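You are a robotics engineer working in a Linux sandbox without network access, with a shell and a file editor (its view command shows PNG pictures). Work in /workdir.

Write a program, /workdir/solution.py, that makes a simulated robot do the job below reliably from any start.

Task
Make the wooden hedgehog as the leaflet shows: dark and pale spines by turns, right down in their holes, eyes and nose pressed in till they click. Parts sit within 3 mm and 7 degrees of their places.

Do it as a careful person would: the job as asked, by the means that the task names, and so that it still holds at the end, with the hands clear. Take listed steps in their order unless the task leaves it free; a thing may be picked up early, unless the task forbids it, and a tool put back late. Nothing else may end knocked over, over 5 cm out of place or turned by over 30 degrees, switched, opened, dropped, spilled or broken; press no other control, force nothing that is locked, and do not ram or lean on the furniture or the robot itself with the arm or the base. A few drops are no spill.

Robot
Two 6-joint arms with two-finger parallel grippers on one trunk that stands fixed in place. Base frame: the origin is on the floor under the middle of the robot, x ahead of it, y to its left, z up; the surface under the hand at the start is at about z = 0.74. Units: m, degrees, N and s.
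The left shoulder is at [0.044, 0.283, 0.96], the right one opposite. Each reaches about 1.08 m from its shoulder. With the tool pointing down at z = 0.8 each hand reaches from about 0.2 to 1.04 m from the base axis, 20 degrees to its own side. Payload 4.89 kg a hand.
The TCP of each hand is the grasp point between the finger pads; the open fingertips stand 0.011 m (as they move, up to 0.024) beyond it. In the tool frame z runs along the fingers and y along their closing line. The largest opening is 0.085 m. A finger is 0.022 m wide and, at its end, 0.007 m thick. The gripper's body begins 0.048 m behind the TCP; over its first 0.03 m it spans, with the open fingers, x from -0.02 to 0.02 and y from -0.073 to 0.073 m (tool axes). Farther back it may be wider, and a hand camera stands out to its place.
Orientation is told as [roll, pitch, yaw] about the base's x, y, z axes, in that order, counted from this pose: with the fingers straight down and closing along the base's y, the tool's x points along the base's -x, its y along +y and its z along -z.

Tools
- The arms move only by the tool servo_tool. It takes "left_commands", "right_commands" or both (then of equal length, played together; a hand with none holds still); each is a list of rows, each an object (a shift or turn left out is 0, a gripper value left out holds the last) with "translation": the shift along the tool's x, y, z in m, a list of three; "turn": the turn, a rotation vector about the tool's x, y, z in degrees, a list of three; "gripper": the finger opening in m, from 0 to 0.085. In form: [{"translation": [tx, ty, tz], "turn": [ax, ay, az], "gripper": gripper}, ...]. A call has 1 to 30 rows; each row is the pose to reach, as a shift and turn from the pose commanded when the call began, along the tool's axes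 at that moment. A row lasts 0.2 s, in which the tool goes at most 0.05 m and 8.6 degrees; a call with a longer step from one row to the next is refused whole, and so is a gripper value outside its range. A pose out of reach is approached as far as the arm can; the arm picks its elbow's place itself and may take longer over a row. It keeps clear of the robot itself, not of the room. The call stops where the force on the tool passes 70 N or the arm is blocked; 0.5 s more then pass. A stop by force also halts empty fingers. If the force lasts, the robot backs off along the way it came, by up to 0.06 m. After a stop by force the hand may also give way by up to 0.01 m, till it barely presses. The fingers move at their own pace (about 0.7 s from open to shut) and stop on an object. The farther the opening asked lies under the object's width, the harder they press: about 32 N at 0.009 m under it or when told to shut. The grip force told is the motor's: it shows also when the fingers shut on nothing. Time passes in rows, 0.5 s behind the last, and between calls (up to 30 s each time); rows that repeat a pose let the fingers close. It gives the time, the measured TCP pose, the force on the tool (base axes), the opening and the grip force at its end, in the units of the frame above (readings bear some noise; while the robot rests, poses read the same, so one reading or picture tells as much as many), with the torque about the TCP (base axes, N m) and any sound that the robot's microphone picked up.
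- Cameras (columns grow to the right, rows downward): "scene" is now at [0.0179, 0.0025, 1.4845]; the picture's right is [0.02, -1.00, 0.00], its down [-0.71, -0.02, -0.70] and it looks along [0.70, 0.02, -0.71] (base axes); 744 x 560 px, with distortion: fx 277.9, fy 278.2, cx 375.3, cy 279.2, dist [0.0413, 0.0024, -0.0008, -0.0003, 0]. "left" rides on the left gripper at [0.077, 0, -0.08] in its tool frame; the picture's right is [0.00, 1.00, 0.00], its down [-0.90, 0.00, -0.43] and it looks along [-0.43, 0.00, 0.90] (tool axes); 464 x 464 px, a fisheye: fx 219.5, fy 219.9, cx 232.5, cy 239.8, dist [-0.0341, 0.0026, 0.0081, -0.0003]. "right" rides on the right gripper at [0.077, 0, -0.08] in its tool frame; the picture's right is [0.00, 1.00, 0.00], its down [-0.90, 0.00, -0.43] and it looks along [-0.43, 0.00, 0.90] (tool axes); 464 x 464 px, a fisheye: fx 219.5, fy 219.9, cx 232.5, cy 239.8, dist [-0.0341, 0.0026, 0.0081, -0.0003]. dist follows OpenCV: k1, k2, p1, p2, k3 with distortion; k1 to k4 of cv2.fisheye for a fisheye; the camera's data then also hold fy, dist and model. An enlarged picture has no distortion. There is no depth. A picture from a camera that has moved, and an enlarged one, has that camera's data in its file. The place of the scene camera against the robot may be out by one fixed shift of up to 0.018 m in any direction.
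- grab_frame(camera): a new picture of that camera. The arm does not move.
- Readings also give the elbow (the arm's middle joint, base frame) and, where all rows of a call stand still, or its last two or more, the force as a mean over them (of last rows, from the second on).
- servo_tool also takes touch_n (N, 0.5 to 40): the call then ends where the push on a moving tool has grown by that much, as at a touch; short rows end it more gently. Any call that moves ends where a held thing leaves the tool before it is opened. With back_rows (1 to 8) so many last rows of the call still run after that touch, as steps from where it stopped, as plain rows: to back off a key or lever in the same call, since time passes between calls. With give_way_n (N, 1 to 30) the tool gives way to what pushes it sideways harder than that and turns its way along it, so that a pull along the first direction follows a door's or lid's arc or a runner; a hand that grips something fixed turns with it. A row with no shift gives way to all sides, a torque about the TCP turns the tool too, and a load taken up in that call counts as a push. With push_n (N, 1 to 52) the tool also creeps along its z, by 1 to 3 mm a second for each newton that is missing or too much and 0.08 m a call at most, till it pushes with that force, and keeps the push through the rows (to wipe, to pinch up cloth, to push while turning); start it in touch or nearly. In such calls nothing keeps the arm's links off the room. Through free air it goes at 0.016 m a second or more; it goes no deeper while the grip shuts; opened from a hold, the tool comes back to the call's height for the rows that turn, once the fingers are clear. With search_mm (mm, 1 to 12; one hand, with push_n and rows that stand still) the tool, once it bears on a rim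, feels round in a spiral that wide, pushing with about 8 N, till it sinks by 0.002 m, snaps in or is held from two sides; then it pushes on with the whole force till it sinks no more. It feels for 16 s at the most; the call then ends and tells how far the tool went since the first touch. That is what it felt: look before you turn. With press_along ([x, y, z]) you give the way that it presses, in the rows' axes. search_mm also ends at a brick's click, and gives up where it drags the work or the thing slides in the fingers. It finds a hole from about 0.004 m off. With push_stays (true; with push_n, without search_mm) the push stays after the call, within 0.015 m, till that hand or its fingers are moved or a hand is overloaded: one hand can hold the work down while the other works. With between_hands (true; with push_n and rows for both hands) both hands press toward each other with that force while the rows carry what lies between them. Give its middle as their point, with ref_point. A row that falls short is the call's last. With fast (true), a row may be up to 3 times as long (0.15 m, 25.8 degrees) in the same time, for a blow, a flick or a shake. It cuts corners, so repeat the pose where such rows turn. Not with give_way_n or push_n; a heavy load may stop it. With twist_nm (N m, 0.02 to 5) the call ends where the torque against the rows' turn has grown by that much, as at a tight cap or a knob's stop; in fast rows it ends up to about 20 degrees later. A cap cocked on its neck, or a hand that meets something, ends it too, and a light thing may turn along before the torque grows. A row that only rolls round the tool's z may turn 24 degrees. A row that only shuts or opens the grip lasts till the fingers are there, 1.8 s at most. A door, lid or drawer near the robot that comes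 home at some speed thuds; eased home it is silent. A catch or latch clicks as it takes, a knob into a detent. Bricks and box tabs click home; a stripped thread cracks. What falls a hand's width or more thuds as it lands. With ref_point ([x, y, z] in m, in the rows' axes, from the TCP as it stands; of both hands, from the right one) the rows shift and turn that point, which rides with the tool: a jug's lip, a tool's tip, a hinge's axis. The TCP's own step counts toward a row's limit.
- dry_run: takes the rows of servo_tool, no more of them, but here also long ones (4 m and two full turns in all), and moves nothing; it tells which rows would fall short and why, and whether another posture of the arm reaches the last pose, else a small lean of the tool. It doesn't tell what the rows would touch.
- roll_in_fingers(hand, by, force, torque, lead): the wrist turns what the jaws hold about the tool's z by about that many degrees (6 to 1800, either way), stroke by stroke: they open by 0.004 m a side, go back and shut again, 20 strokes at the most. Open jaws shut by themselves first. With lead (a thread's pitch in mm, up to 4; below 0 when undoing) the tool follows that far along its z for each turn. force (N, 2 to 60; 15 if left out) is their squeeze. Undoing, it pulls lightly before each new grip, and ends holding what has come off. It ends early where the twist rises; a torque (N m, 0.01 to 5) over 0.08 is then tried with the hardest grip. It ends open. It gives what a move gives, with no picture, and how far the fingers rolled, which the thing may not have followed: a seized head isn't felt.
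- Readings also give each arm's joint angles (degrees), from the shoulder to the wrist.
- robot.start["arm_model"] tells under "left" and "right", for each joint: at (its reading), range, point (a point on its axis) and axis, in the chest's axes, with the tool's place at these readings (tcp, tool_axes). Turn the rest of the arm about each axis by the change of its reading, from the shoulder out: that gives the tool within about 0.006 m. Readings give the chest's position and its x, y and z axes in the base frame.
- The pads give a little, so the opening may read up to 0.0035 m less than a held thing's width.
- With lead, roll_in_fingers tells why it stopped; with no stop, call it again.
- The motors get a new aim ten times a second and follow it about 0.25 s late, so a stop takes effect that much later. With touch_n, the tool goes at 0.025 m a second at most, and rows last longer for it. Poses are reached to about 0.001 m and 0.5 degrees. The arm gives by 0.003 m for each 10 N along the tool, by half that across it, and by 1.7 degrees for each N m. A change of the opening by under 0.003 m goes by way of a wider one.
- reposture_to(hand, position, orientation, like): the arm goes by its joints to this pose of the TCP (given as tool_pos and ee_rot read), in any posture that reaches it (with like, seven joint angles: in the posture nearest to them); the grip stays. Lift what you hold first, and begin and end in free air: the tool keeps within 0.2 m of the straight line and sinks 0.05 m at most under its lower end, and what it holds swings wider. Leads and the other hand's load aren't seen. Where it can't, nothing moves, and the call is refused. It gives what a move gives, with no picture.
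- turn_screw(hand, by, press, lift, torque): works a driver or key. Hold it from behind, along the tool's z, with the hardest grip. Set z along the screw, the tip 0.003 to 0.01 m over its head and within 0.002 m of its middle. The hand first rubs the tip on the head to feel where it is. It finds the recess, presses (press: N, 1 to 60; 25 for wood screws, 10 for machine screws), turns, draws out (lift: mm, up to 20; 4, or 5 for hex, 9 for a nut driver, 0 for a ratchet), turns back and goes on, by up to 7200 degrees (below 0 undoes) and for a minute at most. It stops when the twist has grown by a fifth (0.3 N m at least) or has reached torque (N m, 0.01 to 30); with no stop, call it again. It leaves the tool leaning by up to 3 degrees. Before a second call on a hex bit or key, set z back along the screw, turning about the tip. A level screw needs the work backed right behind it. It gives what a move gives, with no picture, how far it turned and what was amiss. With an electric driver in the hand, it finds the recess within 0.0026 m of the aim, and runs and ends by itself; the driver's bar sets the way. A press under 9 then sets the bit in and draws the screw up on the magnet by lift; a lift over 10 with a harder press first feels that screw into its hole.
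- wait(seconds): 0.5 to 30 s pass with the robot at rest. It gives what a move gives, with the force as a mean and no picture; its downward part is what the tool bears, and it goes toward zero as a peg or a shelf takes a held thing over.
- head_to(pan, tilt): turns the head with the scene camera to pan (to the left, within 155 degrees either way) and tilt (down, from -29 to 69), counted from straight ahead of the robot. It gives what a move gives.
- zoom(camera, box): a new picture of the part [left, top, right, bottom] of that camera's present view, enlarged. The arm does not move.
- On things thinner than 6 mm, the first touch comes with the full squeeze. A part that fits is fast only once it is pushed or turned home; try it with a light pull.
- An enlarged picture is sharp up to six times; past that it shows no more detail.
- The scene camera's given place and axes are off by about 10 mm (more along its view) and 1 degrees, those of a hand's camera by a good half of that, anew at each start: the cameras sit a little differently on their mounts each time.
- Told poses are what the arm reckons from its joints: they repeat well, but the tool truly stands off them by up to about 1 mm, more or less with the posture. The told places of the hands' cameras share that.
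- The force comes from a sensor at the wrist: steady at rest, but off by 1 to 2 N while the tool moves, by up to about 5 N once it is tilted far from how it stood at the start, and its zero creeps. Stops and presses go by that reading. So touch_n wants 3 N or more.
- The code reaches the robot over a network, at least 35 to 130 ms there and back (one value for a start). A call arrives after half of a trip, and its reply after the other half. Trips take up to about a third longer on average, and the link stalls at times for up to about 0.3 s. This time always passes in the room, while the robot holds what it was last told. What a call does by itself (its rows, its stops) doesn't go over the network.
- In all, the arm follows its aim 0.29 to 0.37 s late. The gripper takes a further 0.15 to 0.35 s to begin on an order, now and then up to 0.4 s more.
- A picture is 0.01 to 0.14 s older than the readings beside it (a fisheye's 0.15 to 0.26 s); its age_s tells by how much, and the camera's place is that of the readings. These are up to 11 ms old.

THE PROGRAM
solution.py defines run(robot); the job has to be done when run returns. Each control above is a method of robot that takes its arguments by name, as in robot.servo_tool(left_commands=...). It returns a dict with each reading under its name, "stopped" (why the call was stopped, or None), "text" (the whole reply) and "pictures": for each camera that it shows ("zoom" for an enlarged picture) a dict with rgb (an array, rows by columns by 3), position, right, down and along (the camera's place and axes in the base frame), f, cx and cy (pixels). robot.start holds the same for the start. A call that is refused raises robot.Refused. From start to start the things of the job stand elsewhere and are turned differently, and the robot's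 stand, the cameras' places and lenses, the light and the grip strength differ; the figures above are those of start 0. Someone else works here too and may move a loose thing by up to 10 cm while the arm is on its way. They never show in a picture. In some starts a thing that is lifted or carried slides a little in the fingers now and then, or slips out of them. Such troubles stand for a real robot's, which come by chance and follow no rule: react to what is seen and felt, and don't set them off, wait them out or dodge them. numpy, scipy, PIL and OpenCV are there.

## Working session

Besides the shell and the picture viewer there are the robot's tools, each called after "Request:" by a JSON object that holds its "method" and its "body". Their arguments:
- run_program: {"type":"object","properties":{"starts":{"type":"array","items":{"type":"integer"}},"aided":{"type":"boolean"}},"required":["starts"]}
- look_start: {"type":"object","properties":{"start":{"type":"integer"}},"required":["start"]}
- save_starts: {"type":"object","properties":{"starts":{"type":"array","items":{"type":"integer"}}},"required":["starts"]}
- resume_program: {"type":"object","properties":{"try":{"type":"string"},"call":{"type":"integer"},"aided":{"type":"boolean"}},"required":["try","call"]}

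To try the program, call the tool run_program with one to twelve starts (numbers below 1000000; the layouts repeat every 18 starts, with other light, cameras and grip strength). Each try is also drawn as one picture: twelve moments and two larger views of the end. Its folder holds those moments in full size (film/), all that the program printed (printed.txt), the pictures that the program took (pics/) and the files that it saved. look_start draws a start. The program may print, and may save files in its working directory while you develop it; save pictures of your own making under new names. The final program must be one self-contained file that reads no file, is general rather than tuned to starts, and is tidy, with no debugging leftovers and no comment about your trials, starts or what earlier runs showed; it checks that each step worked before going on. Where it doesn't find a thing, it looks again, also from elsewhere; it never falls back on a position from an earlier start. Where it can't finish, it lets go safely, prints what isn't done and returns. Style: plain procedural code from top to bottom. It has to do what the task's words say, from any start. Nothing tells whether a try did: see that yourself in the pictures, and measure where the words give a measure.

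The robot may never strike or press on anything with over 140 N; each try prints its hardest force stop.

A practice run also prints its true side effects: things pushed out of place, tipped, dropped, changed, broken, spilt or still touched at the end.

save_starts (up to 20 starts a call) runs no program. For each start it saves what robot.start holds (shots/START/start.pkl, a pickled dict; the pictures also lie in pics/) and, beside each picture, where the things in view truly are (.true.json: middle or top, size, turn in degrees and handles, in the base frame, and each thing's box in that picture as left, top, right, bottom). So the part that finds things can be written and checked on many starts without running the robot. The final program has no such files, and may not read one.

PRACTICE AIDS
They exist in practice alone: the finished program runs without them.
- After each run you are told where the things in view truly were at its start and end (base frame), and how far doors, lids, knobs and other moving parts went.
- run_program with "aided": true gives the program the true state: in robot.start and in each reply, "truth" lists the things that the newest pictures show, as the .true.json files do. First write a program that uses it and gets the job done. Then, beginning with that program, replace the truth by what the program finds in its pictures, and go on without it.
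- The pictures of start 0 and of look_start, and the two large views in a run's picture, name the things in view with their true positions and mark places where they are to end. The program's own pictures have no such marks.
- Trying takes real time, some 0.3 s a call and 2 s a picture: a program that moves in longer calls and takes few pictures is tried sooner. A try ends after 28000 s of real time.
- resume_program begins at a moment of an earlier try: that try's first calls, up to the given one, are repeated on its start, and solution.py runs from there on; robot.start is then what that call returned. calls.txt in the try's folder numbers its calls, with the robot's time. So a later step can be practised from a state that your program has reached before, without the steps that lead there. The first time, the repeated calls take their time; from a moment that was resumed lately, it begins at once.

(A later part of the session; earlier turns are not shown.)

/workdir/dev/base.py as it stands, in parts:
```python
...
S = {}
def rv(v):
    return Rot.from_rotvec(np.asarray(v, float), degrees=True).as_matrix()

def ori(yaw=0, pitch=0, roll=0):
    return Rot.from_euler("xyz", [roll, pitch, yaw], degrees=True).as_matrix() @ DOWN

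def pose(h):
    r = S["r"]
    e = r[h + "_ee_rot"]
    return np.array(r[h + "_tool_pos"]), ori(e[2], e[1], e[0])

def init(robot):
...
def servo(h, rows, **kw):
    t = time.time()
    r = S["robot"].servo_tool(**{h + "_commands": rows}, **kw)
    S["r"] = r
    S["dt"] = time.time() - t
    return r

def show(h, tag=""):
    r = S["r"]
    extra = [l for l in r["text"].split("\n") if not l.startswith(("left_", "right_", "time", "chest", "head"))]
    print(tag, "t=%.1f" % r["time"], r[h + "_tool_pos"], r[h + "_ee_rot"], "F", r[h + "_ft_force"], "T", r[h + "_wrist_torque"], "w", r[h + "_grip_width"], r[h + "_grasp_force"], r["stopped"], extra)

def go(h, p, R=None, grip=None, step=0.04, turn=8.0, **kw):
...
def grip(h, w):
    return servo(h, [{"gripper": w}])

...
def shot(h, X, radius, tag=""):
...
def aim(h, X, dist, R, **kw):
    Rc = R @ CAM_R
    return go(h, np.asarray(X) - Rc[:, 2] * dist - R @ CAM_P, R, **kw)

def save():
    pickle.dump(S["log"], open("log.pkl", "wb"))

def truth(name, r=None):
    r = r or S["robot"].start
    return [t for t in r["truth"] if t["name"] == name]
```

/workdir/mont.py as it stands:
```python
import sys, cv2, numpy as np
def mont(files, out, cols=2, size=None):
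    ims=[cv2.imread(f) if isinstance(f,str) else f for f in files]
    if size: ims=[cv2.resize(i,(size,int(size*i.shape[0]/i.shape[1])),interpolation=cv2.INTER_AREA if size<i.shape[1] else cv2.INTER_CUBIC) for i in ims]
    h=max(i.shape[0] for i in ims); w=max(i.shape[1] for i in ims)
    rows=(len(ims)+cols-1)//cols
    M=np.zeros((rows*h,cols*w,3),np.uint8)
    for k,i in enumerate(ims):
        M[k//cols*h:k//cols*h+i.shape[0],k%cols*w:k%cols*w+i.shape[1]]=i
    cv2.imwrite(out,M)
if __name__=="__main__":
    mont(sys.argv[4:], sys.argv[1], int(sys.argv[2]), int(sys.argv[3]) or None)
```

View /tmp/m.png

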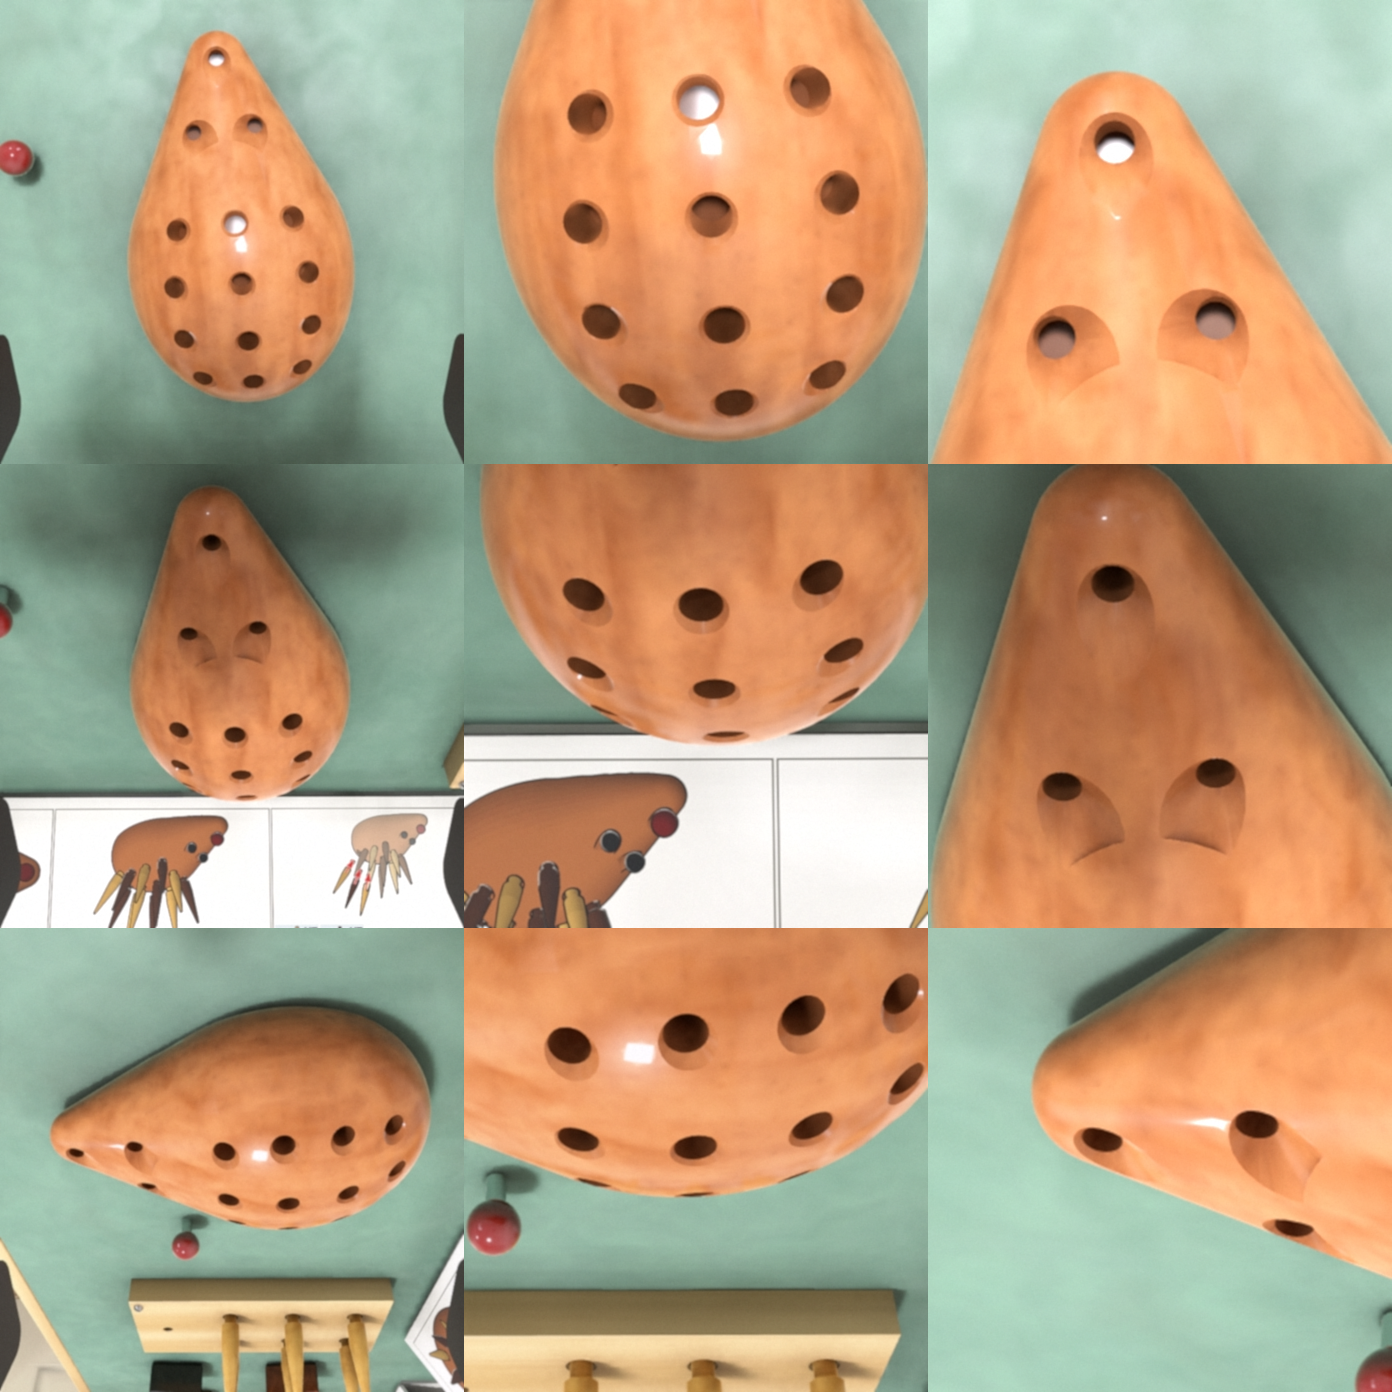

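```bash
cd /workdir; cat > dev/fit1.py <<'EOF'
import pickle, numpy as np, cv2
from scipy.optimize import least_squares
from scipy.spatial.transform import Rotation as Rot
from scipy.ndimage import map_coordinates, gaussian_filter
np.set_printoptions(precision=2, suppress=True, linewidth=160)
L=pickle.load(open('runs/003_start12/log.pkl','rb'))
def cam(z,he,dv=np.zeros(6)):
    Rc=np.array([z['right'],z['down'],z['along']]).T
    u,s,vt=np.linalg.svd(Rc); Rc=u@vt
    return z['position']+Rc@(he[:3]+dv[:3])*1e-3, Rc@Rot.from_rotvec(he[3:6]+dv[3:],degrees=True).as_matrix()
def proj(z,c,X,fs=0):
    q=(X-c[0])@c[1]
    return np.stack([z['cx']+z['f']*(1+fs)*q[...,0]/q[...,2],z['cy']+z['f']*(1+fs)*q[...,1]/q[...,2]],-1)
def ray(z,c,uv):
    d=c[1]@np.array([(uv[0]-z['cx'])/z['f'],(uv[1]-z['cy'])/z['f'],1]); return d/np.linalg.norm(d)
def blobs(z):
    r=z['rgb'][:,:,0].astype(np.float32)
    k=int(z['f']*0.014/0.2)|1
    bg=cv2.morphologyEx(cv2.GaussianBlur(r,(0,0),1),cv2.MORPH_CLOSE,cv2.getStructuringElement(cv2.MORPH_ELLIPSE,(k,k)))
    m=(r<0.62*bg).astype(np.uint8)
    n,lab,st,ce=cv2.connectedComponentsWithStats(m)
    return np.array([ce[i] for i in range(1,n) if 30<st[i,4]<600])
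Rb=Rot.from_euler('z',6,degrees=True).as_matrix(); B=np.array([.744,.011,.74])
uv=[(177,230),(235,222),(292,216),(175,287),(241,283),(308,271),(184,339),(248,340),(311,324),(203,378),(253,381),(302,367),(193,131),(255,124),(216,57)]
zs=[.05,.054,.05,.053,.058,.053,.051,.056,.051,.044,.049,.044,.034,.034,.022]
he=np.zeros(6)
z=L[3]; c=cam(z,he)
X=np.array([c[0]+ray(z,c,u)*((.74+h-c[0][2])/ray(z,c,u)[2]) for u,h in zip(uv,zs)])
views=L[0::3]; BL=[blobs(z) for z in views]
for it,tol in enumerate([14,10,8,5,3]):
    obs=[]
    for v,z in enumerate(views):
        p=proj(z,cam(z,he),X)
        best=None
        offs=[np.zeros(2)] if it else [b-q for b in BL[v] for q in p if np.linalg.norm(b-q)<40]
        for o in offs:
            D=np.linalg.norm(p[:,None]+o-BL[v][None],axis=2)
            sc=np.minimum(D.min(1),tol).sum()
            if best is None or sc<best[0]: best=(sc,D)
        D=best[1]
        obs+=[(v,i,BL[v][D[i].argmin()]) for i in range(15) if D[i].min()<tol]
    def res(x):
        cs=[cam(z,x[:6]) for z in views]; P=x[6:].reshape(-1,3)*1e-3
        return np.concatenate([proj(views[v],cs[v],P[i])-u for v,i,u in obs]+[x[:3]/10,x[3:6]])
    s=least_squares(res,np.r_[he,X.ravel()*1e3],loss='soft_l1')
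    he=s.x[:6]; X=s.x[6:].reshape(-1,3)*1e-3
    print(len(obs),np.median(abs(s.fun)),he)
print((X-B)@Rb*1e3)
pickle.dump((he,X),open('/tmp/f1.pkl','wb'))
EOF
python3 dev/fit1.py
```

```text
180 0.4916909476522022 [-0.67  3.62  5.2  -0.14  0.09 -0.18]
180 0.4916927329639833 [-0.67  3.62  5.2  -0.14  0.09 -0.18]
179 0.4853862790701413 [-0.6   3.56  4.89 -0.16  0.07 -0.16]
178 0.4771814132734278 [-0.76  3.76  4.41 -0.1   0.11 -0.18]
173 0.4455325395776413 [-1.25  3.84  3.25 -0.07  0.24 -0.28]
[[ -0.42 -21.16  49.98]
 [ -1.95   1.19  55.13]
 [ -1.17  23.53  49.91]
 [ 21.07 -24.17  52.35]
 [ 20.91   1.53  58.93]
 [ 20.2   27.45  52.1 ]
 [ 42.39 -23.04  49.47]
 [ 43.7    1.91  55.77]
 [ 41.52  27.01  49.42]
 [ 61.55 -17.97  41.92]
 [ 63.48   2.29  46.12]
 [ 60.81  22.58  41.95]
 [-38.03 -12.02  35.43]
 [-38.45  12.92  35.28]
 [-68.18  -0.12  24.57]]
```

```bash
cd /workdir; cat > dev/fit2.py <<'EOF'
exec(open('dev/fit1.py').read().split("Rb=Rot")[0])
he,X=pickle.load(open('/tmp/f1.pkl','rb'))
Rb=Rot.from_euler('z',7,degrees=True).as_matrix(); B=np.array([.744,.012,.74])
P=(X-B)@Rb*1e3
N=np.array([[(p[0]-20)/75,p[1]/75] for p in P]); N[12:]=0
rad=np.r_[np.full(12,3.8),3,3,3.3]
T=np.linspace(0,2*np.pi,32,endpoint=False)
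def frame(n):
    n=np.array([n[0],n[1],1.]); n/=np.linalg.norm(n); a=np.cross([0,1,0],n); a/=np.linalg.norm(a); return a,np.cross(n,a),n
def circ(p,n,r,T):
    a,b,_=frame(n); return (p+r*(np.cos(T)[:,None]*a+np.sin(T)[:,None]*b))@Rb.T*1e-3+B
ims=[gaussian_filter(z['rgb'][:,:,0].astype(float),0.6) for z in L]
dv=np.zeros((len(L),6)); fs=0
from scipy.sparse import lil_matrix
for it,w in enumerate([7,4,3,3]):
    obs=[]
    for v,z in enumerate(L):
        c=cam(z,he,dv[v])
        for i in range(15):
            C=circ(P[i],N[i],rad[i],T); d=c[0]-C.mean(0); d/=np.linalg.norm(d)
            if d@(Rb@frame(N[i])[2])<0.72: continue
            u=proj(z,c,C,fs)
            if u.min()<8 or u.max()>455: continue
            t=np.roll(u,-1,0)-np.roll(u,1,0); n=np.c_[t[:,1],-t[:,0]]; n/=np.linalg.norm(n,axis=1)[:,None]
            if ((u-u.mean(0))*n).sum()<0: n=-n
            ww=w*z['f']/1100+.5
            s=np.arange(-ww,ww+.01,.25); pts=u[:,None]+n[:,None]*s[None,:,None]
            I=map_coordinates(ims[v],[pts[...,1],pts[...,0]],order=3); g=np.gradient(I,axis=1)*4
            k=g.argmax(1); ok=(g.max(1)>18)&(k>0)&(k<len(s)-1)
            gg=np.maximum(g-0.6*g.max(1)[:,None],0); sm=(gg*s).sum(1)/(gg.sum(1)+1e-9)
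            if ok.sum()>20: obs.append((v,i,T[ok],(u+n*sm[:,None])[ok],n[ok]))
    def unpack(x): return x[:6],x[6],x[7:52].reshape(15,3),x[52:82].reshape(15,2),x[82:97],x[97:].reshape(-1,6)
    def res(x):
        he,fs,P,N,rad,dv=unpack(x); cs=[cam(z,he,dv[v]) for v,z in enumerate(L)]
        return np.concatenate([((proj(L[v],cs[v],circ(P[i],N[i],rad[i],t),fs)-u)*n).sum(1)/.3 for v,i,t,u,n in obs]+[(dv/[.1,.1,.1,.02,.02,.02]).ravel(),[fs/.003]])
    x0=np.r_[he,fs,P.ravel(),N.ravel(),rad,dv.ravel()]
    J=lil_matrix((len(res(x0)),len(x0))); k=0
    for v,i,t,u,n in obs:
        J[k:k+len(t),list(range(7))+list(range(7+3*i,10+3*i))+[52+2*i,53+2*i,82+i]+list(range(97+6*v,103+6*v))]=1; k+=len(t)
    for j in range(dv.size): J[k+j,97+j]=1
    J[-1,6]=1
    from scipy.optimize._numdiff import approx_derivative
    x=x0
    for g in range(4):
        r=res(x); Jm=approx_derivative(res,x,sparsity=J.tocsr(),method='2-point').toarray(); W=1/np.sqrt(1+r**2); W[k:]=1
        x=x-np.linalg.solve((Jm*W[:,None]).T@Jm+1e-6*np.eye(len(x)),Jm.T@(W*r))
    he,fs,P,N,rad,dv=unpack(x)
    print(len(obs),np.median(abs(r))*.3,he,fs,dv.std(0))
# symmetrise
l=[0,3,6,9,12]; rr=[2,5,8,11,13]; m=[1,4,7,10,14]
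mid=np.r_[(P[l]+P[rr])/2,P[m]]; k,b=np.polyfit(mid[:,0],mid[:,1],1); print('yaw',7+np.degrees(k),b)
Rz=Rot.from_euler('z',k).as_matrix()
for i in range(15):
    n=frame(N[i])[2]@Rz
    print(i,(P[i]-[0,b,0])@Rz,np.degrees(np.arctan2(n[:2],n[2])),'tilt %.1f r %.2f'%(np.degrees(np.arccos(n[2])),rad[i]))
pickle.dump((he,fs,P,N,rad,dv,Rb@Rz,B+Rb@[0,b*1e-3,0]),open('/tmp/f2.pkl','wb'))
EOF
time python3 dev/fit2.py
```

```text
236 0.20607439259364205 [ 0.38  2.83 27.54 -0.21 -0.17  0.09] 0.00041059790493600727 [0.13 0.15 0.21 0.02 0.02 0.02]
234 0.18212689754651384 [ 0.7   2.93 27.65 -0.18 -0.26  0.27] -0.0034997398457248504 [0.13 0.16 0.2  0.02 0.02 0.02]
233 0.1776111126361953 [ 0.7   2.95 27.72 -0.17 -0.26  0.25] -0.004849424562462966 [0.13 0.16 0.2  0.02 0.02 0.02]
232 0.17646135297637888 [ 0.73  2.95 27.45 -0.17 -0.26  0.27] -0.004822002295363278 [0.13 0.16 0.2  0.02 0.02 0.02]
yaw 6.376917657520062 0.17417668010265513
0 [ -0.79 -20.23  47.79] [-12.25 -14.35] tilt 18.6 r 3.71
1 [-1.79  0.01 52.37] [-11.9    0.15] tilt 11.9 r 3.73
2 [-0.79 20.24 47.81] [-11.76  14.16] tilt 18.1 r 3.71
3 [ 18.66 -23.34  49.75] [  1.73 -15.65] tilt 15.7 r 3.71
4 [18.84  0.   55.83] [1.6  0.15] tilt 1.6 r 3.71
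5 [18.64 23.34 49.76] [ 1.69 15.78] tilt 15.9 r 3.72
6 [ 37.84 -22.62  47.27] [ 14.29 -16.09] tilt 21.0 r 3.70
7 [39.4  -0.   52.92] [14.33  0.28] tilt 14.3 r 3.70
8 [37.84 22.63 47.26] [14.6 16.2] tilt 21.3 r 3.71
9 [ 55.12 -18.36  40.36] [ 28.53 -16.39] tilt 31.7 r 3.67
10 [57.2   0.01 43.93] [26.97 -0.5 ] tilt 27.0 r 3.70
11 [55.12 18.33 40.35] [27.62 15.33] tilt 30.6 r 3.66
12 [-34.5  -11.33  34.35] [0.97 0.98] tilt 1.4 r 2.89
13 [-34.53  11.34  34.32] [ 1.44 -0.81] tilt 1.7 r 2.91
14 [-61.56  -0.01  24.72] [-0.16  0.22] tilt 0.3 r 2.88
real	0m12.862s
user	0m13.660s
sys	0m0.237s
```

```bash
cd /workdir; cat > dev/e2.py <<'EOF'
def still(h):
    servo(h, [{}])
def run(robot):
    init(robot)
    B = np.array(truth("hedgehog body")[0]["centre"])
    go("right", [0.55, -0.35, 1.05])
    h = "left"
    for yaw, pitch, d, off in [(0,10,.36,[0,0,0]),(0,10,.22,[0,.08,0]),(0,10,.22,[0,-.08,0]),(0,10,.22,[-.08,0,0]),(0,10,.185,[0,0,0]),(-90,10,.185,[0,0,0]),(-90,10,.24,[0.08,0,0]),(-90,10,.33,[0,0,0])]:
        aim(h, B+off, d, ori(yaw, pitch)); still(h)
        shot(h, B, 0.092, "body")
        shot(h, B + [0.02, 0, 0.025], 0.045, "back")
    # the right hand takes a spine; the left one looks from the side
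    go("left", [0.62, 0.05, 0.98], ori(-90, -64))
    sp = np.array([0.74, -0.175, 0.744])
    go("right", sp + [0, 0, 0.13], ori(0), grip=0.025); still("right")
    shot("right", sp + [0, 0, 0.04], 0.05, "rack")
    go("right", sp + [0, 0, 0.06], ori(0)); show("right", "down")
    go("right", sp + [0, 0, 0.06], ori(0)); show("right", "down")
    shot("right", sp + [0, 0, 0.04], 0.04, "rack")
    grip("right", 0); show("right", "shut")
    shot("right", sp + [0, 0, 0.04], 0.04, "rack")
    go("right", sp + [0, 0, 0.16], ori(0), step=0.01); show("right", "up")
    p = np.array([0.62, -0.12, 0.93])
    for yaw in (0, 90):
        go("right", p, ori(yaw)); still("right"); show("right", "held")
        shot("left", p - [0, 0, 0.02], 0.05, "side")
        shot("left", p + [0, 0, 0.07], 0.16, "side")
    z = shot("right", p - [0, 0, 0.03], 0.035, "held")
    print([t for t in z["truth"] if t["centre"][2] > 0.8])
    go("right", sp + [0, 0, 0.16], ori(0))
    go("right", sp + [0, 0, 0.085], ori(0))
    go("right", sp + [0, 0, 0.055], ori(0), touch_n=5); show("right", "back")
    grip("right", 0.02)
    go("right", sp + [0, 0, 0.16], ori(0))
    go("right", p, ori(90)); still("right")
    shot("left", p + [0, 0, 0.02], 0.07, "side20")
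    grip("right", 0.0); show("right", "empty")
    shot("left", p + [0, 0, 0.02], 0.07, "side0")
    save()
EOF
cat dev/base.py dev/e2.py > solution.py
```

```text
(no output)
```

Request:
{"method": "run_program", "body": {"starts": [12], "aided": true}}

```text
start 12: the program ran to its end; ended at 61 s after 62 calls; force stops 0; side effects: none; picture: runs/004_start12/film.png
truly, at the start (base frame, m): hedgehog body middle [0.744, 0.011, 0.77], turned 6.0 degrees; walnut spine middle [0.74, 0.195, 0.782], turned -90.0 degrees; maple spine middle [0.74, -0.175, 0.782], turned -90.0 degrees; walnut spine middle [0.74, 0.155, 0.782], turned -90.0 degrees; maple spine middle [0.74, -0.215, 0.782], turned -90.0 degrees; walnut spine middle [0.782, 0.195, 0.782], turned -90.0 degrees; maple spine middle [0.782, -0.175, 0.782], turned -90.0 degrees; walnut spine middle [0.782, 0.155, 0.782], turned -90.0 degrees; maple spine middle [0.782, -0.215, 0.782], turned -90.0 degrees; walnut spine middle [0.824, 0.195, 0.782], turned -90.0 degrees; maple spine middle [0.824, -0.175, 0.782], turned -90.0 degrees; walnut spine middle [0.824, 0.155, 0.782], turned -90.0 degrees; maple spine middle [0.824, -0.215, 0.782], turned -90.0 degrees; glass eye middle [0.601, 0.194, 0.75], turned 54.0 degrees; glass eye middle [0.646, 0.172, 0.75], turned -153.0 degrees; glass nose middle [0.716, -0.085, 0.752], turned -150.0 degrees
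truly, at the end (base frame, m): hedgehog body middle [0.744, 0.011, 0.77], turned 6.0 degrees; walnut spine middle [0.74, 0.195, 0.782], turned -90.0 degrees; maple spine middle [0.74, -0.175, 0.782], turned -90.0 degrees; walnut spine middle [0.74, 0.155, 0.782], turned -90.0 degrees; maple spine middle [0.74, -0.215, 0.782], turned -90.0 degrees; walnut spine middle [0.782, 0.195, 0.782], turned -90.0 degrees; maple spine middle [0.782, -0.175, 0.782], turned -90.0 degrees; walnut spine middle [0.782, 0.155, 0.782], turned -90.0 degrees; maple spine middle [0.782, -0.215, 0.782], turned -90.0 degrees; walnut spine middle [0.824, 0.195, 0.782], turned -90.0 degrees; maple spine middle [0.824, -0.175, 0.782], turned -90.0 degrees; walnut spine middle [0.824, 0.155, 0.782], turned -90.0 degrees; maple spine middle [0.824, -0.215, 0.782], turned -90.0 degrees; glass nose middle [0.716, -0.085, 0.752], turned -150.0 degrees; bog oak bowl middle [0.692, -0.314, 0.78], turned -94.0 degrees; briar bowl middle [0.792, -0.316, 0.78], turned -84.0 degrees
down t=33.4 [0.7401, -0.1756, 0.8036] [0.1, 0.1, 0.0] F [0.0, 0.0, 0.5] T [0.01, -0.01, 0.02] w 0.0249 0.0 None ["right joints allow a turn about the tool's z of: [160.0, -180.0]"]
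down t=34.4 [0.7401, -0.1756, 0.8036] [0.1, 0.1, 0.0] F [0.1, 0.0, 0.6] T [0.0, 0.01, 0.03] w 0.0249 0.1 None ["right joints allow a turn about the tool's z of: [160.0, -180.0]"]
shut t=36.1 [0.74, -0.175, 0.8036] [0.1, 0.1, 0.0] F [0.3, 0.3, 0.3] T [-0.01, 0.05, 0.01] w 0.0113 40.8 None ["right joints allow a turn about the tool's z of: [160.0, -180.0]"]
up t=39.2 [0.7395, -0.1743, 0.9044] [-0.4, 0.1, 0.0] F [0.0, 0.6, -0.4] T [-0.09, -0.01, 0.0] w 0.0113 40.9 None ["right joints allow a turn about the tool's z of: [160.0, -180.0]"]
held t=41.8 [0.6201, -0.1206, 0.9295] [0.1, -0.2, 0.0] F [0.3, 0.6, 0.2] T [-0.06, 0.03, 0.0] w 0.0113 41.5 None ["right joints allow a turn about the tool's z of: [160.0, -190.0]"]
held t=46.2 [0.62, -0.1198, 0.9301] [0.2, -0.2, 90.1] F [-0.3, 0.0, -0.3] T [0.01, -0.05, 0.0] w 0.0113 40.8 None ["right joints allow a turn about the tool's z of: [250.0, -100.0]"]
[{'name': 'maple spine', 'centre': [0.62, -0.12, 0.908], 'size': [0.012, 0.012, 0.076], 'yaw': 0.0, 'tilt': 0, 'foot_top_z': [0.87, 0.947]}]
back t=52.6 [0.7399, -0.1751, 0.8149] [-0.1, -0.2, 0.1] F [0.1, 0.5, -0.3] T [-0.07, 0.0, 0.01] w 0.0107 40.8 stopped in row 1 (right hand): the force on the tool changed by as much as was asked; the commanded pose now lies on the row's line, as far along as the tool got ["right joints allow a turn about the tool's z of: [160.0, -180.0]", "stopped in row 1 (right hand): the force on the tool changed by as much as was asked; the commanded pose now lies on the row's line, as far along as the tool got"]
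empty t=61.1 [0.6206, -0.1206, 0.9302] [-0.1, -0.3, 90.1] F [0.1, 0.1, -0.2] T [0.01, 0.0, 0.01] w 0.0 28.6 None ["right joints allow a turn about the tool's z of: [250.0, -100.0]"]
```

```bash
cd /workdir; cat > lm.py <<'EOF'
import pickle,sys,glob
from mont import mont
d=sorted(glob.glob('runs/%s*'%sys.argv[1]))[-1]
L=pickle.load(open(d+'/log.pkl','rb'))
idx=eval('list(range(len(L)))[%s]'%sys.argv[2]) if ':' in sys.argv[2] else eval('[%s]'%sys.argv[2])
mont([L[i]['rgb'][:,:,::-1] for i in idx],'/tmp/m.png',int(sys.argv[3]),int(sys.argv[4]) if len(sys.argv)>4 else None)
print(d,len(L),[L[i]['tag'] for i in idx])
EOF
python3 lm.py 004 16: 4
```

```text
runs/004_start12 26 ['rack', 'rack', 'rack', 'side', 'side', 'side', 'side', 'held', 'side20', 'side0']
```

View /tmp/m.png

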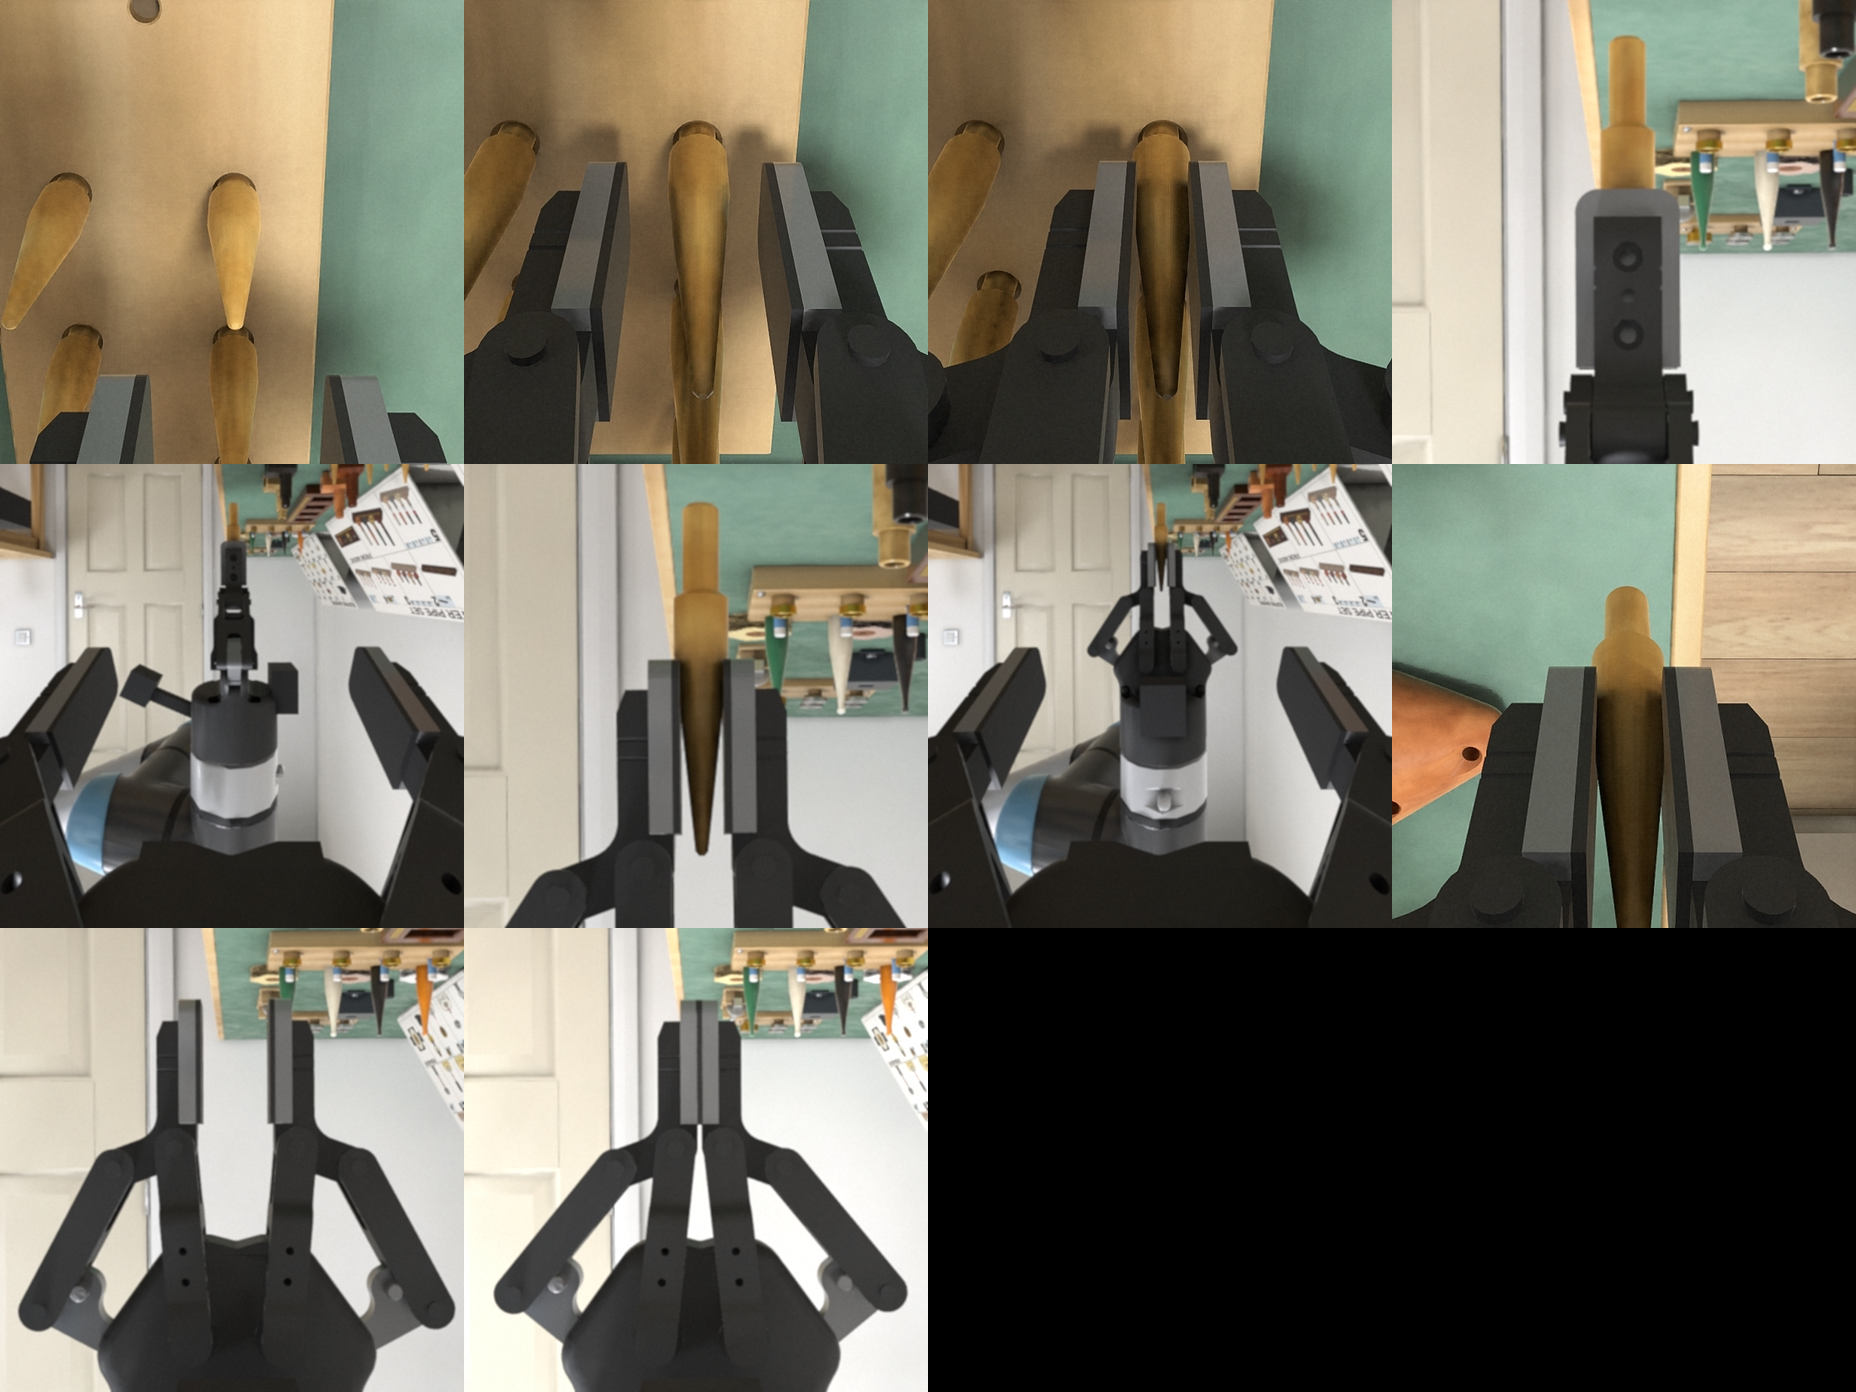

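```bash
cd /workdir; sed -i "s#^L=pickle.load(open('runs/003_start12/log.pkl','rb'))#L=pickle.load(open('runs/003_start12/log.pkl','rb'))+pickle.load(open('runs/004_start12/log.pkl','rb'))[:16]#; s#views=L\[0::3\]#views=[z for z in L if z['tag']=='body']#" dev/fit1.py; python3 dev/fit1.py | head -5; python3 dev/fit2.py; python3 -c "
import pickle,numpy as np
np.set_printoptions(precision=2,suppress=True)
he,fs,P,N,rad,dv,R,B=pickle.load(open('/tmp/f2.pkl','rb')); print(dv[-16:], B*1e3)"
```

```text
292 0.3272231850919951 [ 0.81  3.67  2.94 -0.11 -0.28  0.29]
292 0.3272257098352611 [ 0.81  3.67  2.94 -0.11 -0.28  0.29]
291 0.3242174476683033 [ 0.81  3.65  2.95 -0.11 -0.28  0.29]
290 0.32244495369887716 [ 0.81  3.65  2.97 -0.11 -0.28  0.29]
284 0.30127454265086484 [ 0.84  3.62  3.02 -0.11 -0.28  0.29]
373 0.2063638109003138 [ 0.75  3.37  3.2  -0.13 -0.26  0.26] -0.001257968871171587 [0.11 0.14 0.19 0.02 0.02 0.02]
366 0.18181962844710597 [ 0.73  3.35  3.15 -0.13 -0.25  0.27] -0.0014827748953127643 [0.12 0.14 0.18 0.02 0.02 0.02]
365 0.17773266364720522 [ 0.74  3.34  3.17 -0.14 -0.25  0.27] -0.0016086303140288023 [0.12 0.14 0.18 0.02 0.02 0.02]
365 0.17746863156746842 [ 0.74  3.33  3.17 -0.14 -0.25  0.27] -0.0015480809228948624 [0.12 0.15 0.18 0.02 0.02 0.02]
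yaw 6.381934576273537 0.16935672982664332
0 [ -0.92 -22.48  49.73] [-12.34 -14.66] tilt 18.8 r 4.13
1 [-2.03  0.02 54.78] [-12.09   0.12] tilt 12.1 r 4.16
2 [-0.91 22.49 49.69] [-11.97  14.25] tilt 18.3 r 4.13
3 [ 20.7  -25.93  51.89] [  1.48 -15.79] tilt 15.9 r 4.11
4 [20.9   0.01 58.64] [1.61 0.19] tilt 1.6 r 4.13
5 [20.68 25.94 51.87] [ 1.38 15.81] tilt 15.9 r 4.13
6 [ 42.01 -25.14  49.15] [ 14.94 -16.21] tilt 21.5 r 4.11
7 [43.75 -0.   55.4 ] [14.72  0.25] tilt 14.7 r 4.12
8 [42.02 25.14 49.1 ] [14.85 16.18] tilt 21.5 r 4.11
9 [ 61.23 -20.45  41.67] [ 28.88 -18.27] tilt 32.7 r 4.05
10 [63.52  0.01 45.46] [27.04 -0.5 ] tilt 27.0 r 4.11
11 [61.21 20.38 41.44] [27.44 15.57] tilt 30.5 r 4.07
12 [-38.37 -12.59  34.76] [0.69 0.73] tilt 1.0 r 3.20
13 [-38.39  12.59  34.72] [ 1.19 -1.  ] tilt 1.6 r 3.23
14 [-68.43  -0.02  24.01] [-0.53  0.11] tilt 0.5 r 3.19
[[ 0.02  0.04  0.   -0.01  0.01 -0.01]
 [ 0.01  0.02 -0.09 -0.    0.    0.  ]
 [ 0.05  0.03 -0.09 -0.01  0.01 -0.  ]
 [-0.03 -0.01  0.06  0.    0.01 -0.01]
 [-0.02  0.09 -0.22 -0.01  0.01  0.02]
 [-0.02  0.03 -0.05 -0.   -0.01  0.02]
 [ 0.13  0.06  0.17 -0.01  0.02 -0.01]
 [ 0.05 -0.01  0.14  0.01  0.01 -0.  ]
 [ 0.11  0.12 -0.21  0.    0.01  0.01]
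 [ 0.06  0.04  0.09 -0.    0.    0.  ]
 [ 0.09 -0.15  0.04  0.02  0.    0.01]
 [ 0.   -0.21 -0.03  0.02  0.01 -0.  ]
 [ 0.14  0.06 -0.17  0.01  0.01  0.01]
 [-0.11 -0.09  0.07  0.01 -0.   -0.01]
 [-0.   -0.04  0.03  0.02 -0.02 -0.01]
 [-0.1  -0.07  0.03  0.03 -0.02  0.01]] [743.98  12.17 740.  ]
```

```bash
cd /workdir; cat > dev/ortho.py <<'EOF'
exec(open('dev/fit1.py').read().split("Rb=Rot")[0])
he,fs,P,N,rad,dv,Rb,B=pickle.load(open('/tmp/f2.pkl','rb'))
L=pickle.load(open('runs/004_start12/log.pkl','rb'))
import sys; sys.path.insert(0,'.')
from mont import mont
def ortho(z,ax,r0,r1,s,grid):
    p,R=z['poses']['right']
    a,b=np.meshgrid(np.arange(*r0,s),np.arange(*r1,s))
    X=p+(a[...,None]*R[:,ax]+b[...,None]*R[:,2])*1e-3
    u=proj(z,cam(z,he),X).astype(np.float32)
    im=cv2.remap(z['rgb'][:,:,::-1].copy(),u[...,0],u[...,1],cv2.INTER_CUBIC)
    raw=im.copy()
    for g in range(-400,400,grid):
        if r0[0]<=g<r0[1]: k=int((g-r0[0])/s); im[::4,k]=(0,0,255); cv2.putText(im,str(g),(k,10),0,.35,(255,0,0))
        if r1[0]<=g<r1[1]: k=int((g-r1[0])/s); im[k,::4]=(0,0,255); cv2.putText(im,str(g),(0,k),0,.35,(255,0,0))
    return im,raw
a,raw=ortho(L[21],1,(-25,25),(-30,65),.1,10)
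mont([a,ortho(L[24],1,(-25,75),(-100,90),.2,10)[0],ortho(L[20],0,(-75,125),(-300,80),.4,20)[0]],'/tmp/m.png',3)
for zz in np.arange(24,62,2):
    row=raw[int((zz+30)/.1)].astype(float); c=(row[:,2]-row[:,1])/row.sum(1)
    w=np.where(c[160:340]>0.02)[0]
    if len(w): print(zz,(w[0]+160)*.1-25,(w[-1]+160)*.1-25,len(w)*.1)
EOF
python3 dev/ortho.py
```

```text
24 -6.099999999999998 4.200000000000003 10.4
26 -6.599999999999998 5.5 12.200000000000001
28 -6.899999999999999 5.900000000000002 12.9
30 -7.0 6.200000000000003 13.3
32 -9.0 6.5 15.600000000000001
34 -9.0 6.700000000000003 15.8
36 -9.0 7.0 14.8
38 -7.099999999999998 7.300000000000004 14.5
40 -6.800000000000001 7.600000000000001 14.5
42 -5.099999999999998 7.899999999999999 11.5
44 -5.099999999999998 8.200000000000003 11.700000000000001
46 -5.099999999999998 8.5 11.8
48 -5.099999999999998 8.700000000000003 11.8
50 -5.099999999999998 8.899999999999999 11.9
52 -5.199999999999999 8.899999999999999 11.700000000000001
54 -5.199999999999999 8.899999999999999 11.600000000000001
56 -5.199999999999999 8.899999999999999 11.4
58 -5.199999999999999 8.899999999999999 11.200000000000001
60 -4.599999999999998 8.899999999999999 9.8
```

View /tmp/m.png

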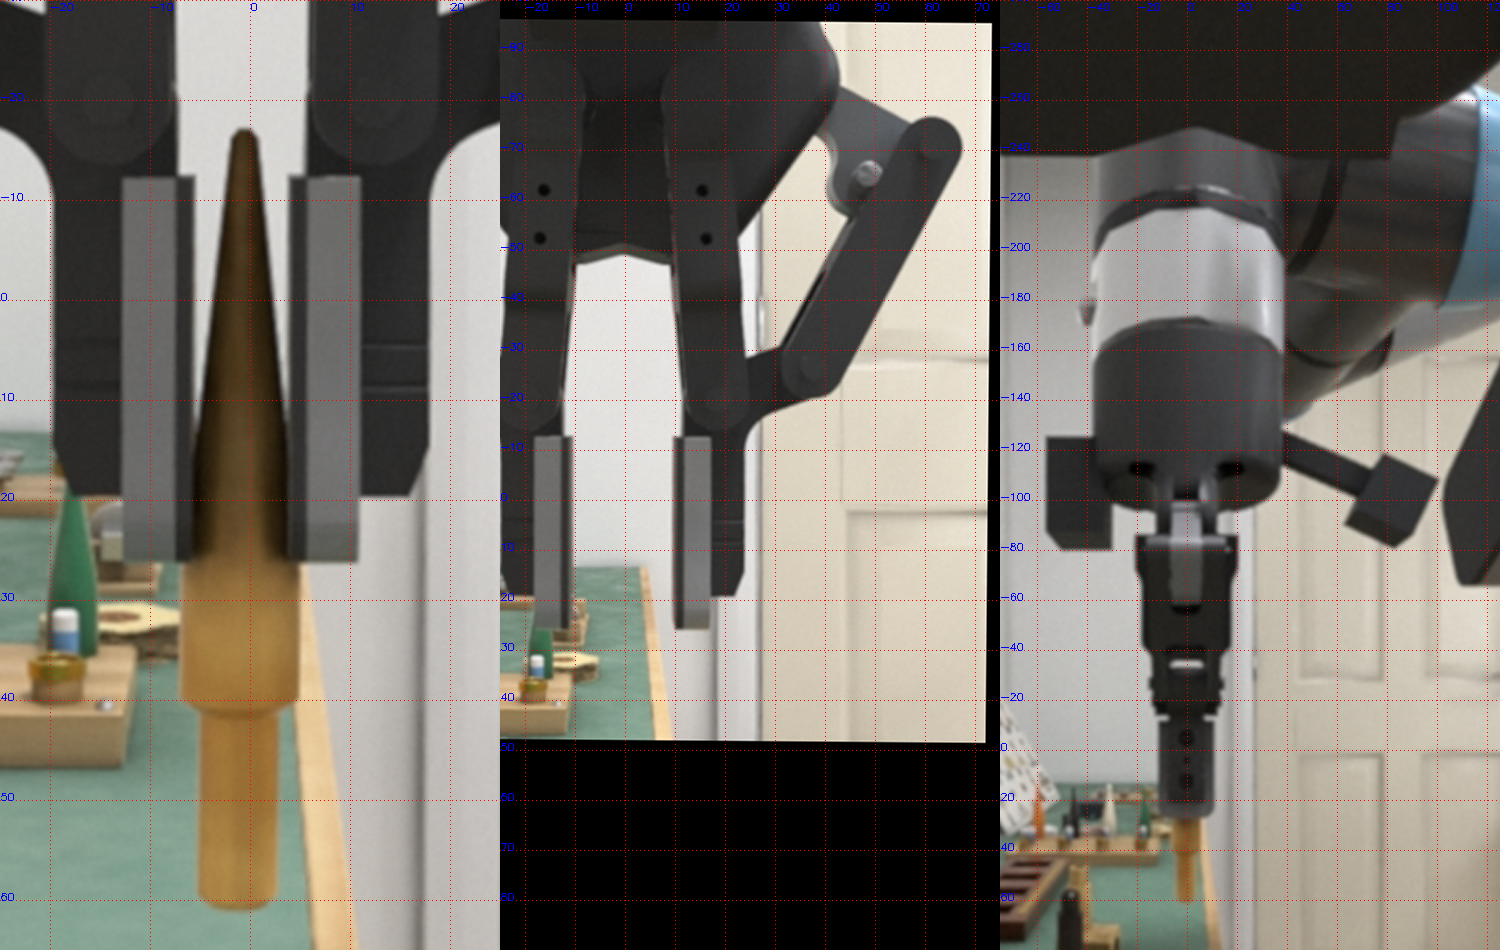

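```bash
cd /workdir; cat > dev/fit3.py <<'EOF'
exec(open('dev/fit1.py').read().split("Rb=Rot")[0])
he,fs,P,N,rad,dv,Rb,B=pickle.load(open('/tmp/f2.pkl','rb'))
NN=[];H=[]
for v,z in enumerate(L):
    if z['tag']!='body': continue
    im=z['rgb'].astype(float); m=((im[...,0]-im[...,1])/(im.sum(2)+1)>0.03).astype(np.uint8)
    n,lab,st,ce=cv2.connectedComponentsWithStats(m); i=lab[232,232] or lab[240,245]
    if st[i,0]<2 or st[i,1]<2 or st[i,0]+st[i,2]>462 or st[i,1]+st[i,3]>462: continue
    yy,xx=np.where(lab==i); c=cam(z,he,dv[v])
    for a in np.linspace(0,2*np.pi,72,endpoint=False):
        d=((xx-z['cx'])*np.cos(a)+(yy-z['cy'])*np.sin(a)).max()/z['f']
        n=c[1]@np.array([np.cos(a),np.sin(a),-d]); n/=np.linalg.norm(n)
        NN.append(n@Rb); H.append(n@(c[0]-B)*1e3)
NN=np.array(NN);H=np.array(H); k=NN[:,2]>-0.45; NN=NN[k];H=H[k]
def sup(x):
    return np.maximum(NN@[x[0],0,x[1]]+np.linalg.norm(NN*x[2:5],axis=1),NN@[x[5],0,x[6]]+np.linalg.norm(NN*x[7:10],axis=1))
s=least_squares(lambda x:sup(x)-H,[18,20,63,49,40,-70,13,11,11,11],loss='cauchy',f_scale=.3)
print(s.x,np.percentile(abs(s.fun),[50,90,97]))
EOF
python3 dev/fit3.py
cat > dev/e3.py <<'EOF'
HOLES = {}
for i, (mx, mz, sx, sy, sz, ax, ay) in enumerate([(-2.03,54.78,-0.92,22.48,49.71,-12.1,14.4),(20.9,58.64,20.69,25.93,51.88,1.5,15.8),(43.75,55.4,42.01,25.14,49.12,14.8,16.2),(63.52,45.46,61.22,20.41,41.55,27.4,15.5)]):
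    for j in (-1,0,1):
        n = np.array([np.tan(np.radians(ax)), j*np.tan(np.radians(ay)), 1]); n/=np.linalg.norm(n)
        HOLES[i,j] = (np.array([sx, j*sy, sz] if j else [mx,0,mz])*1e-3, n)
BR = rv([0,0,6.38]); BP = np.array([0.74398,0.01217,0.74])
def show(h, tag=""):
    r = S["r"]
    extra = [l[:150] for l in r["text"].split("\n") if not l.startswith(("left_", "right_", "time", "chest", "head")) and "joints allow" not in l]
    print(tag, "t=%.1f" % r["time"], r[h + "_tool_pos"], r[h + "_ee_rot"], "F", r[h + "_ft_force"], "w", r[h + "_grip_width"], extra)
def tr(z, X, rad=0.05):
    for t in z["truth"]:
        if np.linalg.norm(np.array(t["centre"])-X) < rad or "body" in t["name"]: print("    ", t["name"], t["centre"], t["yaw"], t["tilt"], t["foot_top_z"])
def align(n, yaw):
    a = np.cross([0,0,1], n); s = np.linalg.norm(a)
    return rv(a/(s+1e-12)*np.degrees(np.arcsin(s))) @ ori(yaw)
def run(robot):
    init(robot)
    h = "left"
    go("right", [0.70, -0.17, 0.93], ori(90, -25))
    e = np.array([0.646, 0.1725, 0.754])
    R = ori(6)
    off = np.array([-0.006, 0, 0.0215])
    go(h, e + [0,0,0.06] - R@off, R, grip=0.03)
    go(h, e - R@off, R); grip(h, 0); show(h, "eye")
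    go(h, e + [0,0,0.09] - R@off, R)
    hole = BP + BR @ [-0.03838, 0.01259, 0.03474]
    go(h, hole + [0,0,0.06] - R@off, R)
    go(h, hole + [0,0,0.020] - R@off, R); show(h, "over")
    tr(shot(h, hole, 0.03, "eye"), hole); shot("right", hole, 0.03, "eye")
    go(h, hole + [0,0,0.003] - R@off, R, touch_n=4, step=0.001); show(h, "touch")
    tr(shot(h, hole, 0.03, "eye"), hole); shot("right", hole, 0.03, "eye")
    grip(h, 0.017)
    go(h, hole + [0,0,0.05], R)
    tr(shot(h, hole, 0.03, "eye"), hole); shot("right", hole, 0.03, "eye")
    grip(h, 0)
    go(h, hole + [-0.004,0,0.047], R)
    go(h, hole + [-0.004,0,0.030], R, touch_n=3, step=0.001); show(h, "touch")
    for i in range(7):
        servo(h, [{"translation":[0,0,0.001]}]*3); show(h, "press")
    tr(shot(h, hole, 0.03, "eye"), hole); shot("right", hole, 0.03, "eye")
    go(h, hole + [0,0,0.12], R, grip=0.025)
    tr(shot(h, hole, 0.03, "eye"), hole); shot("right", hole, 0.03, "eye")
    go("right", [0.72, -0.2, 0.95], ori(90, -25))
    for sp, key, err in [([0.74,0.155],(1,0),[0,0,0]), ([0.74,0.195],(0,1),[0.001,0,0]), ([0.782,0.155],(2,1),[0,0.002,0])]:
        sp = np.array(sp+[0.744]) + [0,0.0008,0]
        go(h, sp + [0,0,0.16], ori(0), grip=0.025)
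        go(h, sp + [0,0,0.06], ori(0)); grip(h, 0); show(h, "spine")
        go(h, sp + [0,0,0.17], ori(0), step=0.02)
        hole = BP + BR @ HOLES[key][0]; n = BR @ HOLES[key][1]
        R = align(n, 6)
        go(h, hole + n*0.13, R)
        go(h, hole + n*0.066 + R@err, R); show(h, "over")
        p, Q = pose(h); print("foot off", R.T@(p + Q[:,2]*0.06 - hole)*1e3)
        shot(h, hole, 0.03, "sp"); shot("right", hole+n*0.01, 0.03, "sp")
        servo(h, [{"translation":[0,0,0.001*k]} for k in range(1,30)], touch_n=4); show(h, "touch")
        for i in range(6):
            p, Q = pose(h); print("foot off", R.T@(p + Q[:,2]*0.06 - hole)*1e3, R.T@S["r"][h+"_ft_force"], S["r"][h+"_grip_width"], [l for l in S["r"]["text"].split("\n") if "sound" in l or "click" in l])
            servo(h, [{"translation":[0,0,0.001]}]*3)
        servo(h, [{"translation":[0,0,-0.004]}])
        grip(h, 0.016)
        go(h, hole + n*0.13, R)
        tr(shot(h, hole, 0.03, "sp"), hole+n*0.02, 0.015); shot("right", hole+n*0.01, 0.03, "sp")
    save()
EOF
cat dev/base.py dev/e3.py > solution.py
```

```text
[ 22.07  14.11  59.96  49.92  45.41 -67.78  13.83  13.41  13.16  12.39] [0.12 0.31 0.47]
```

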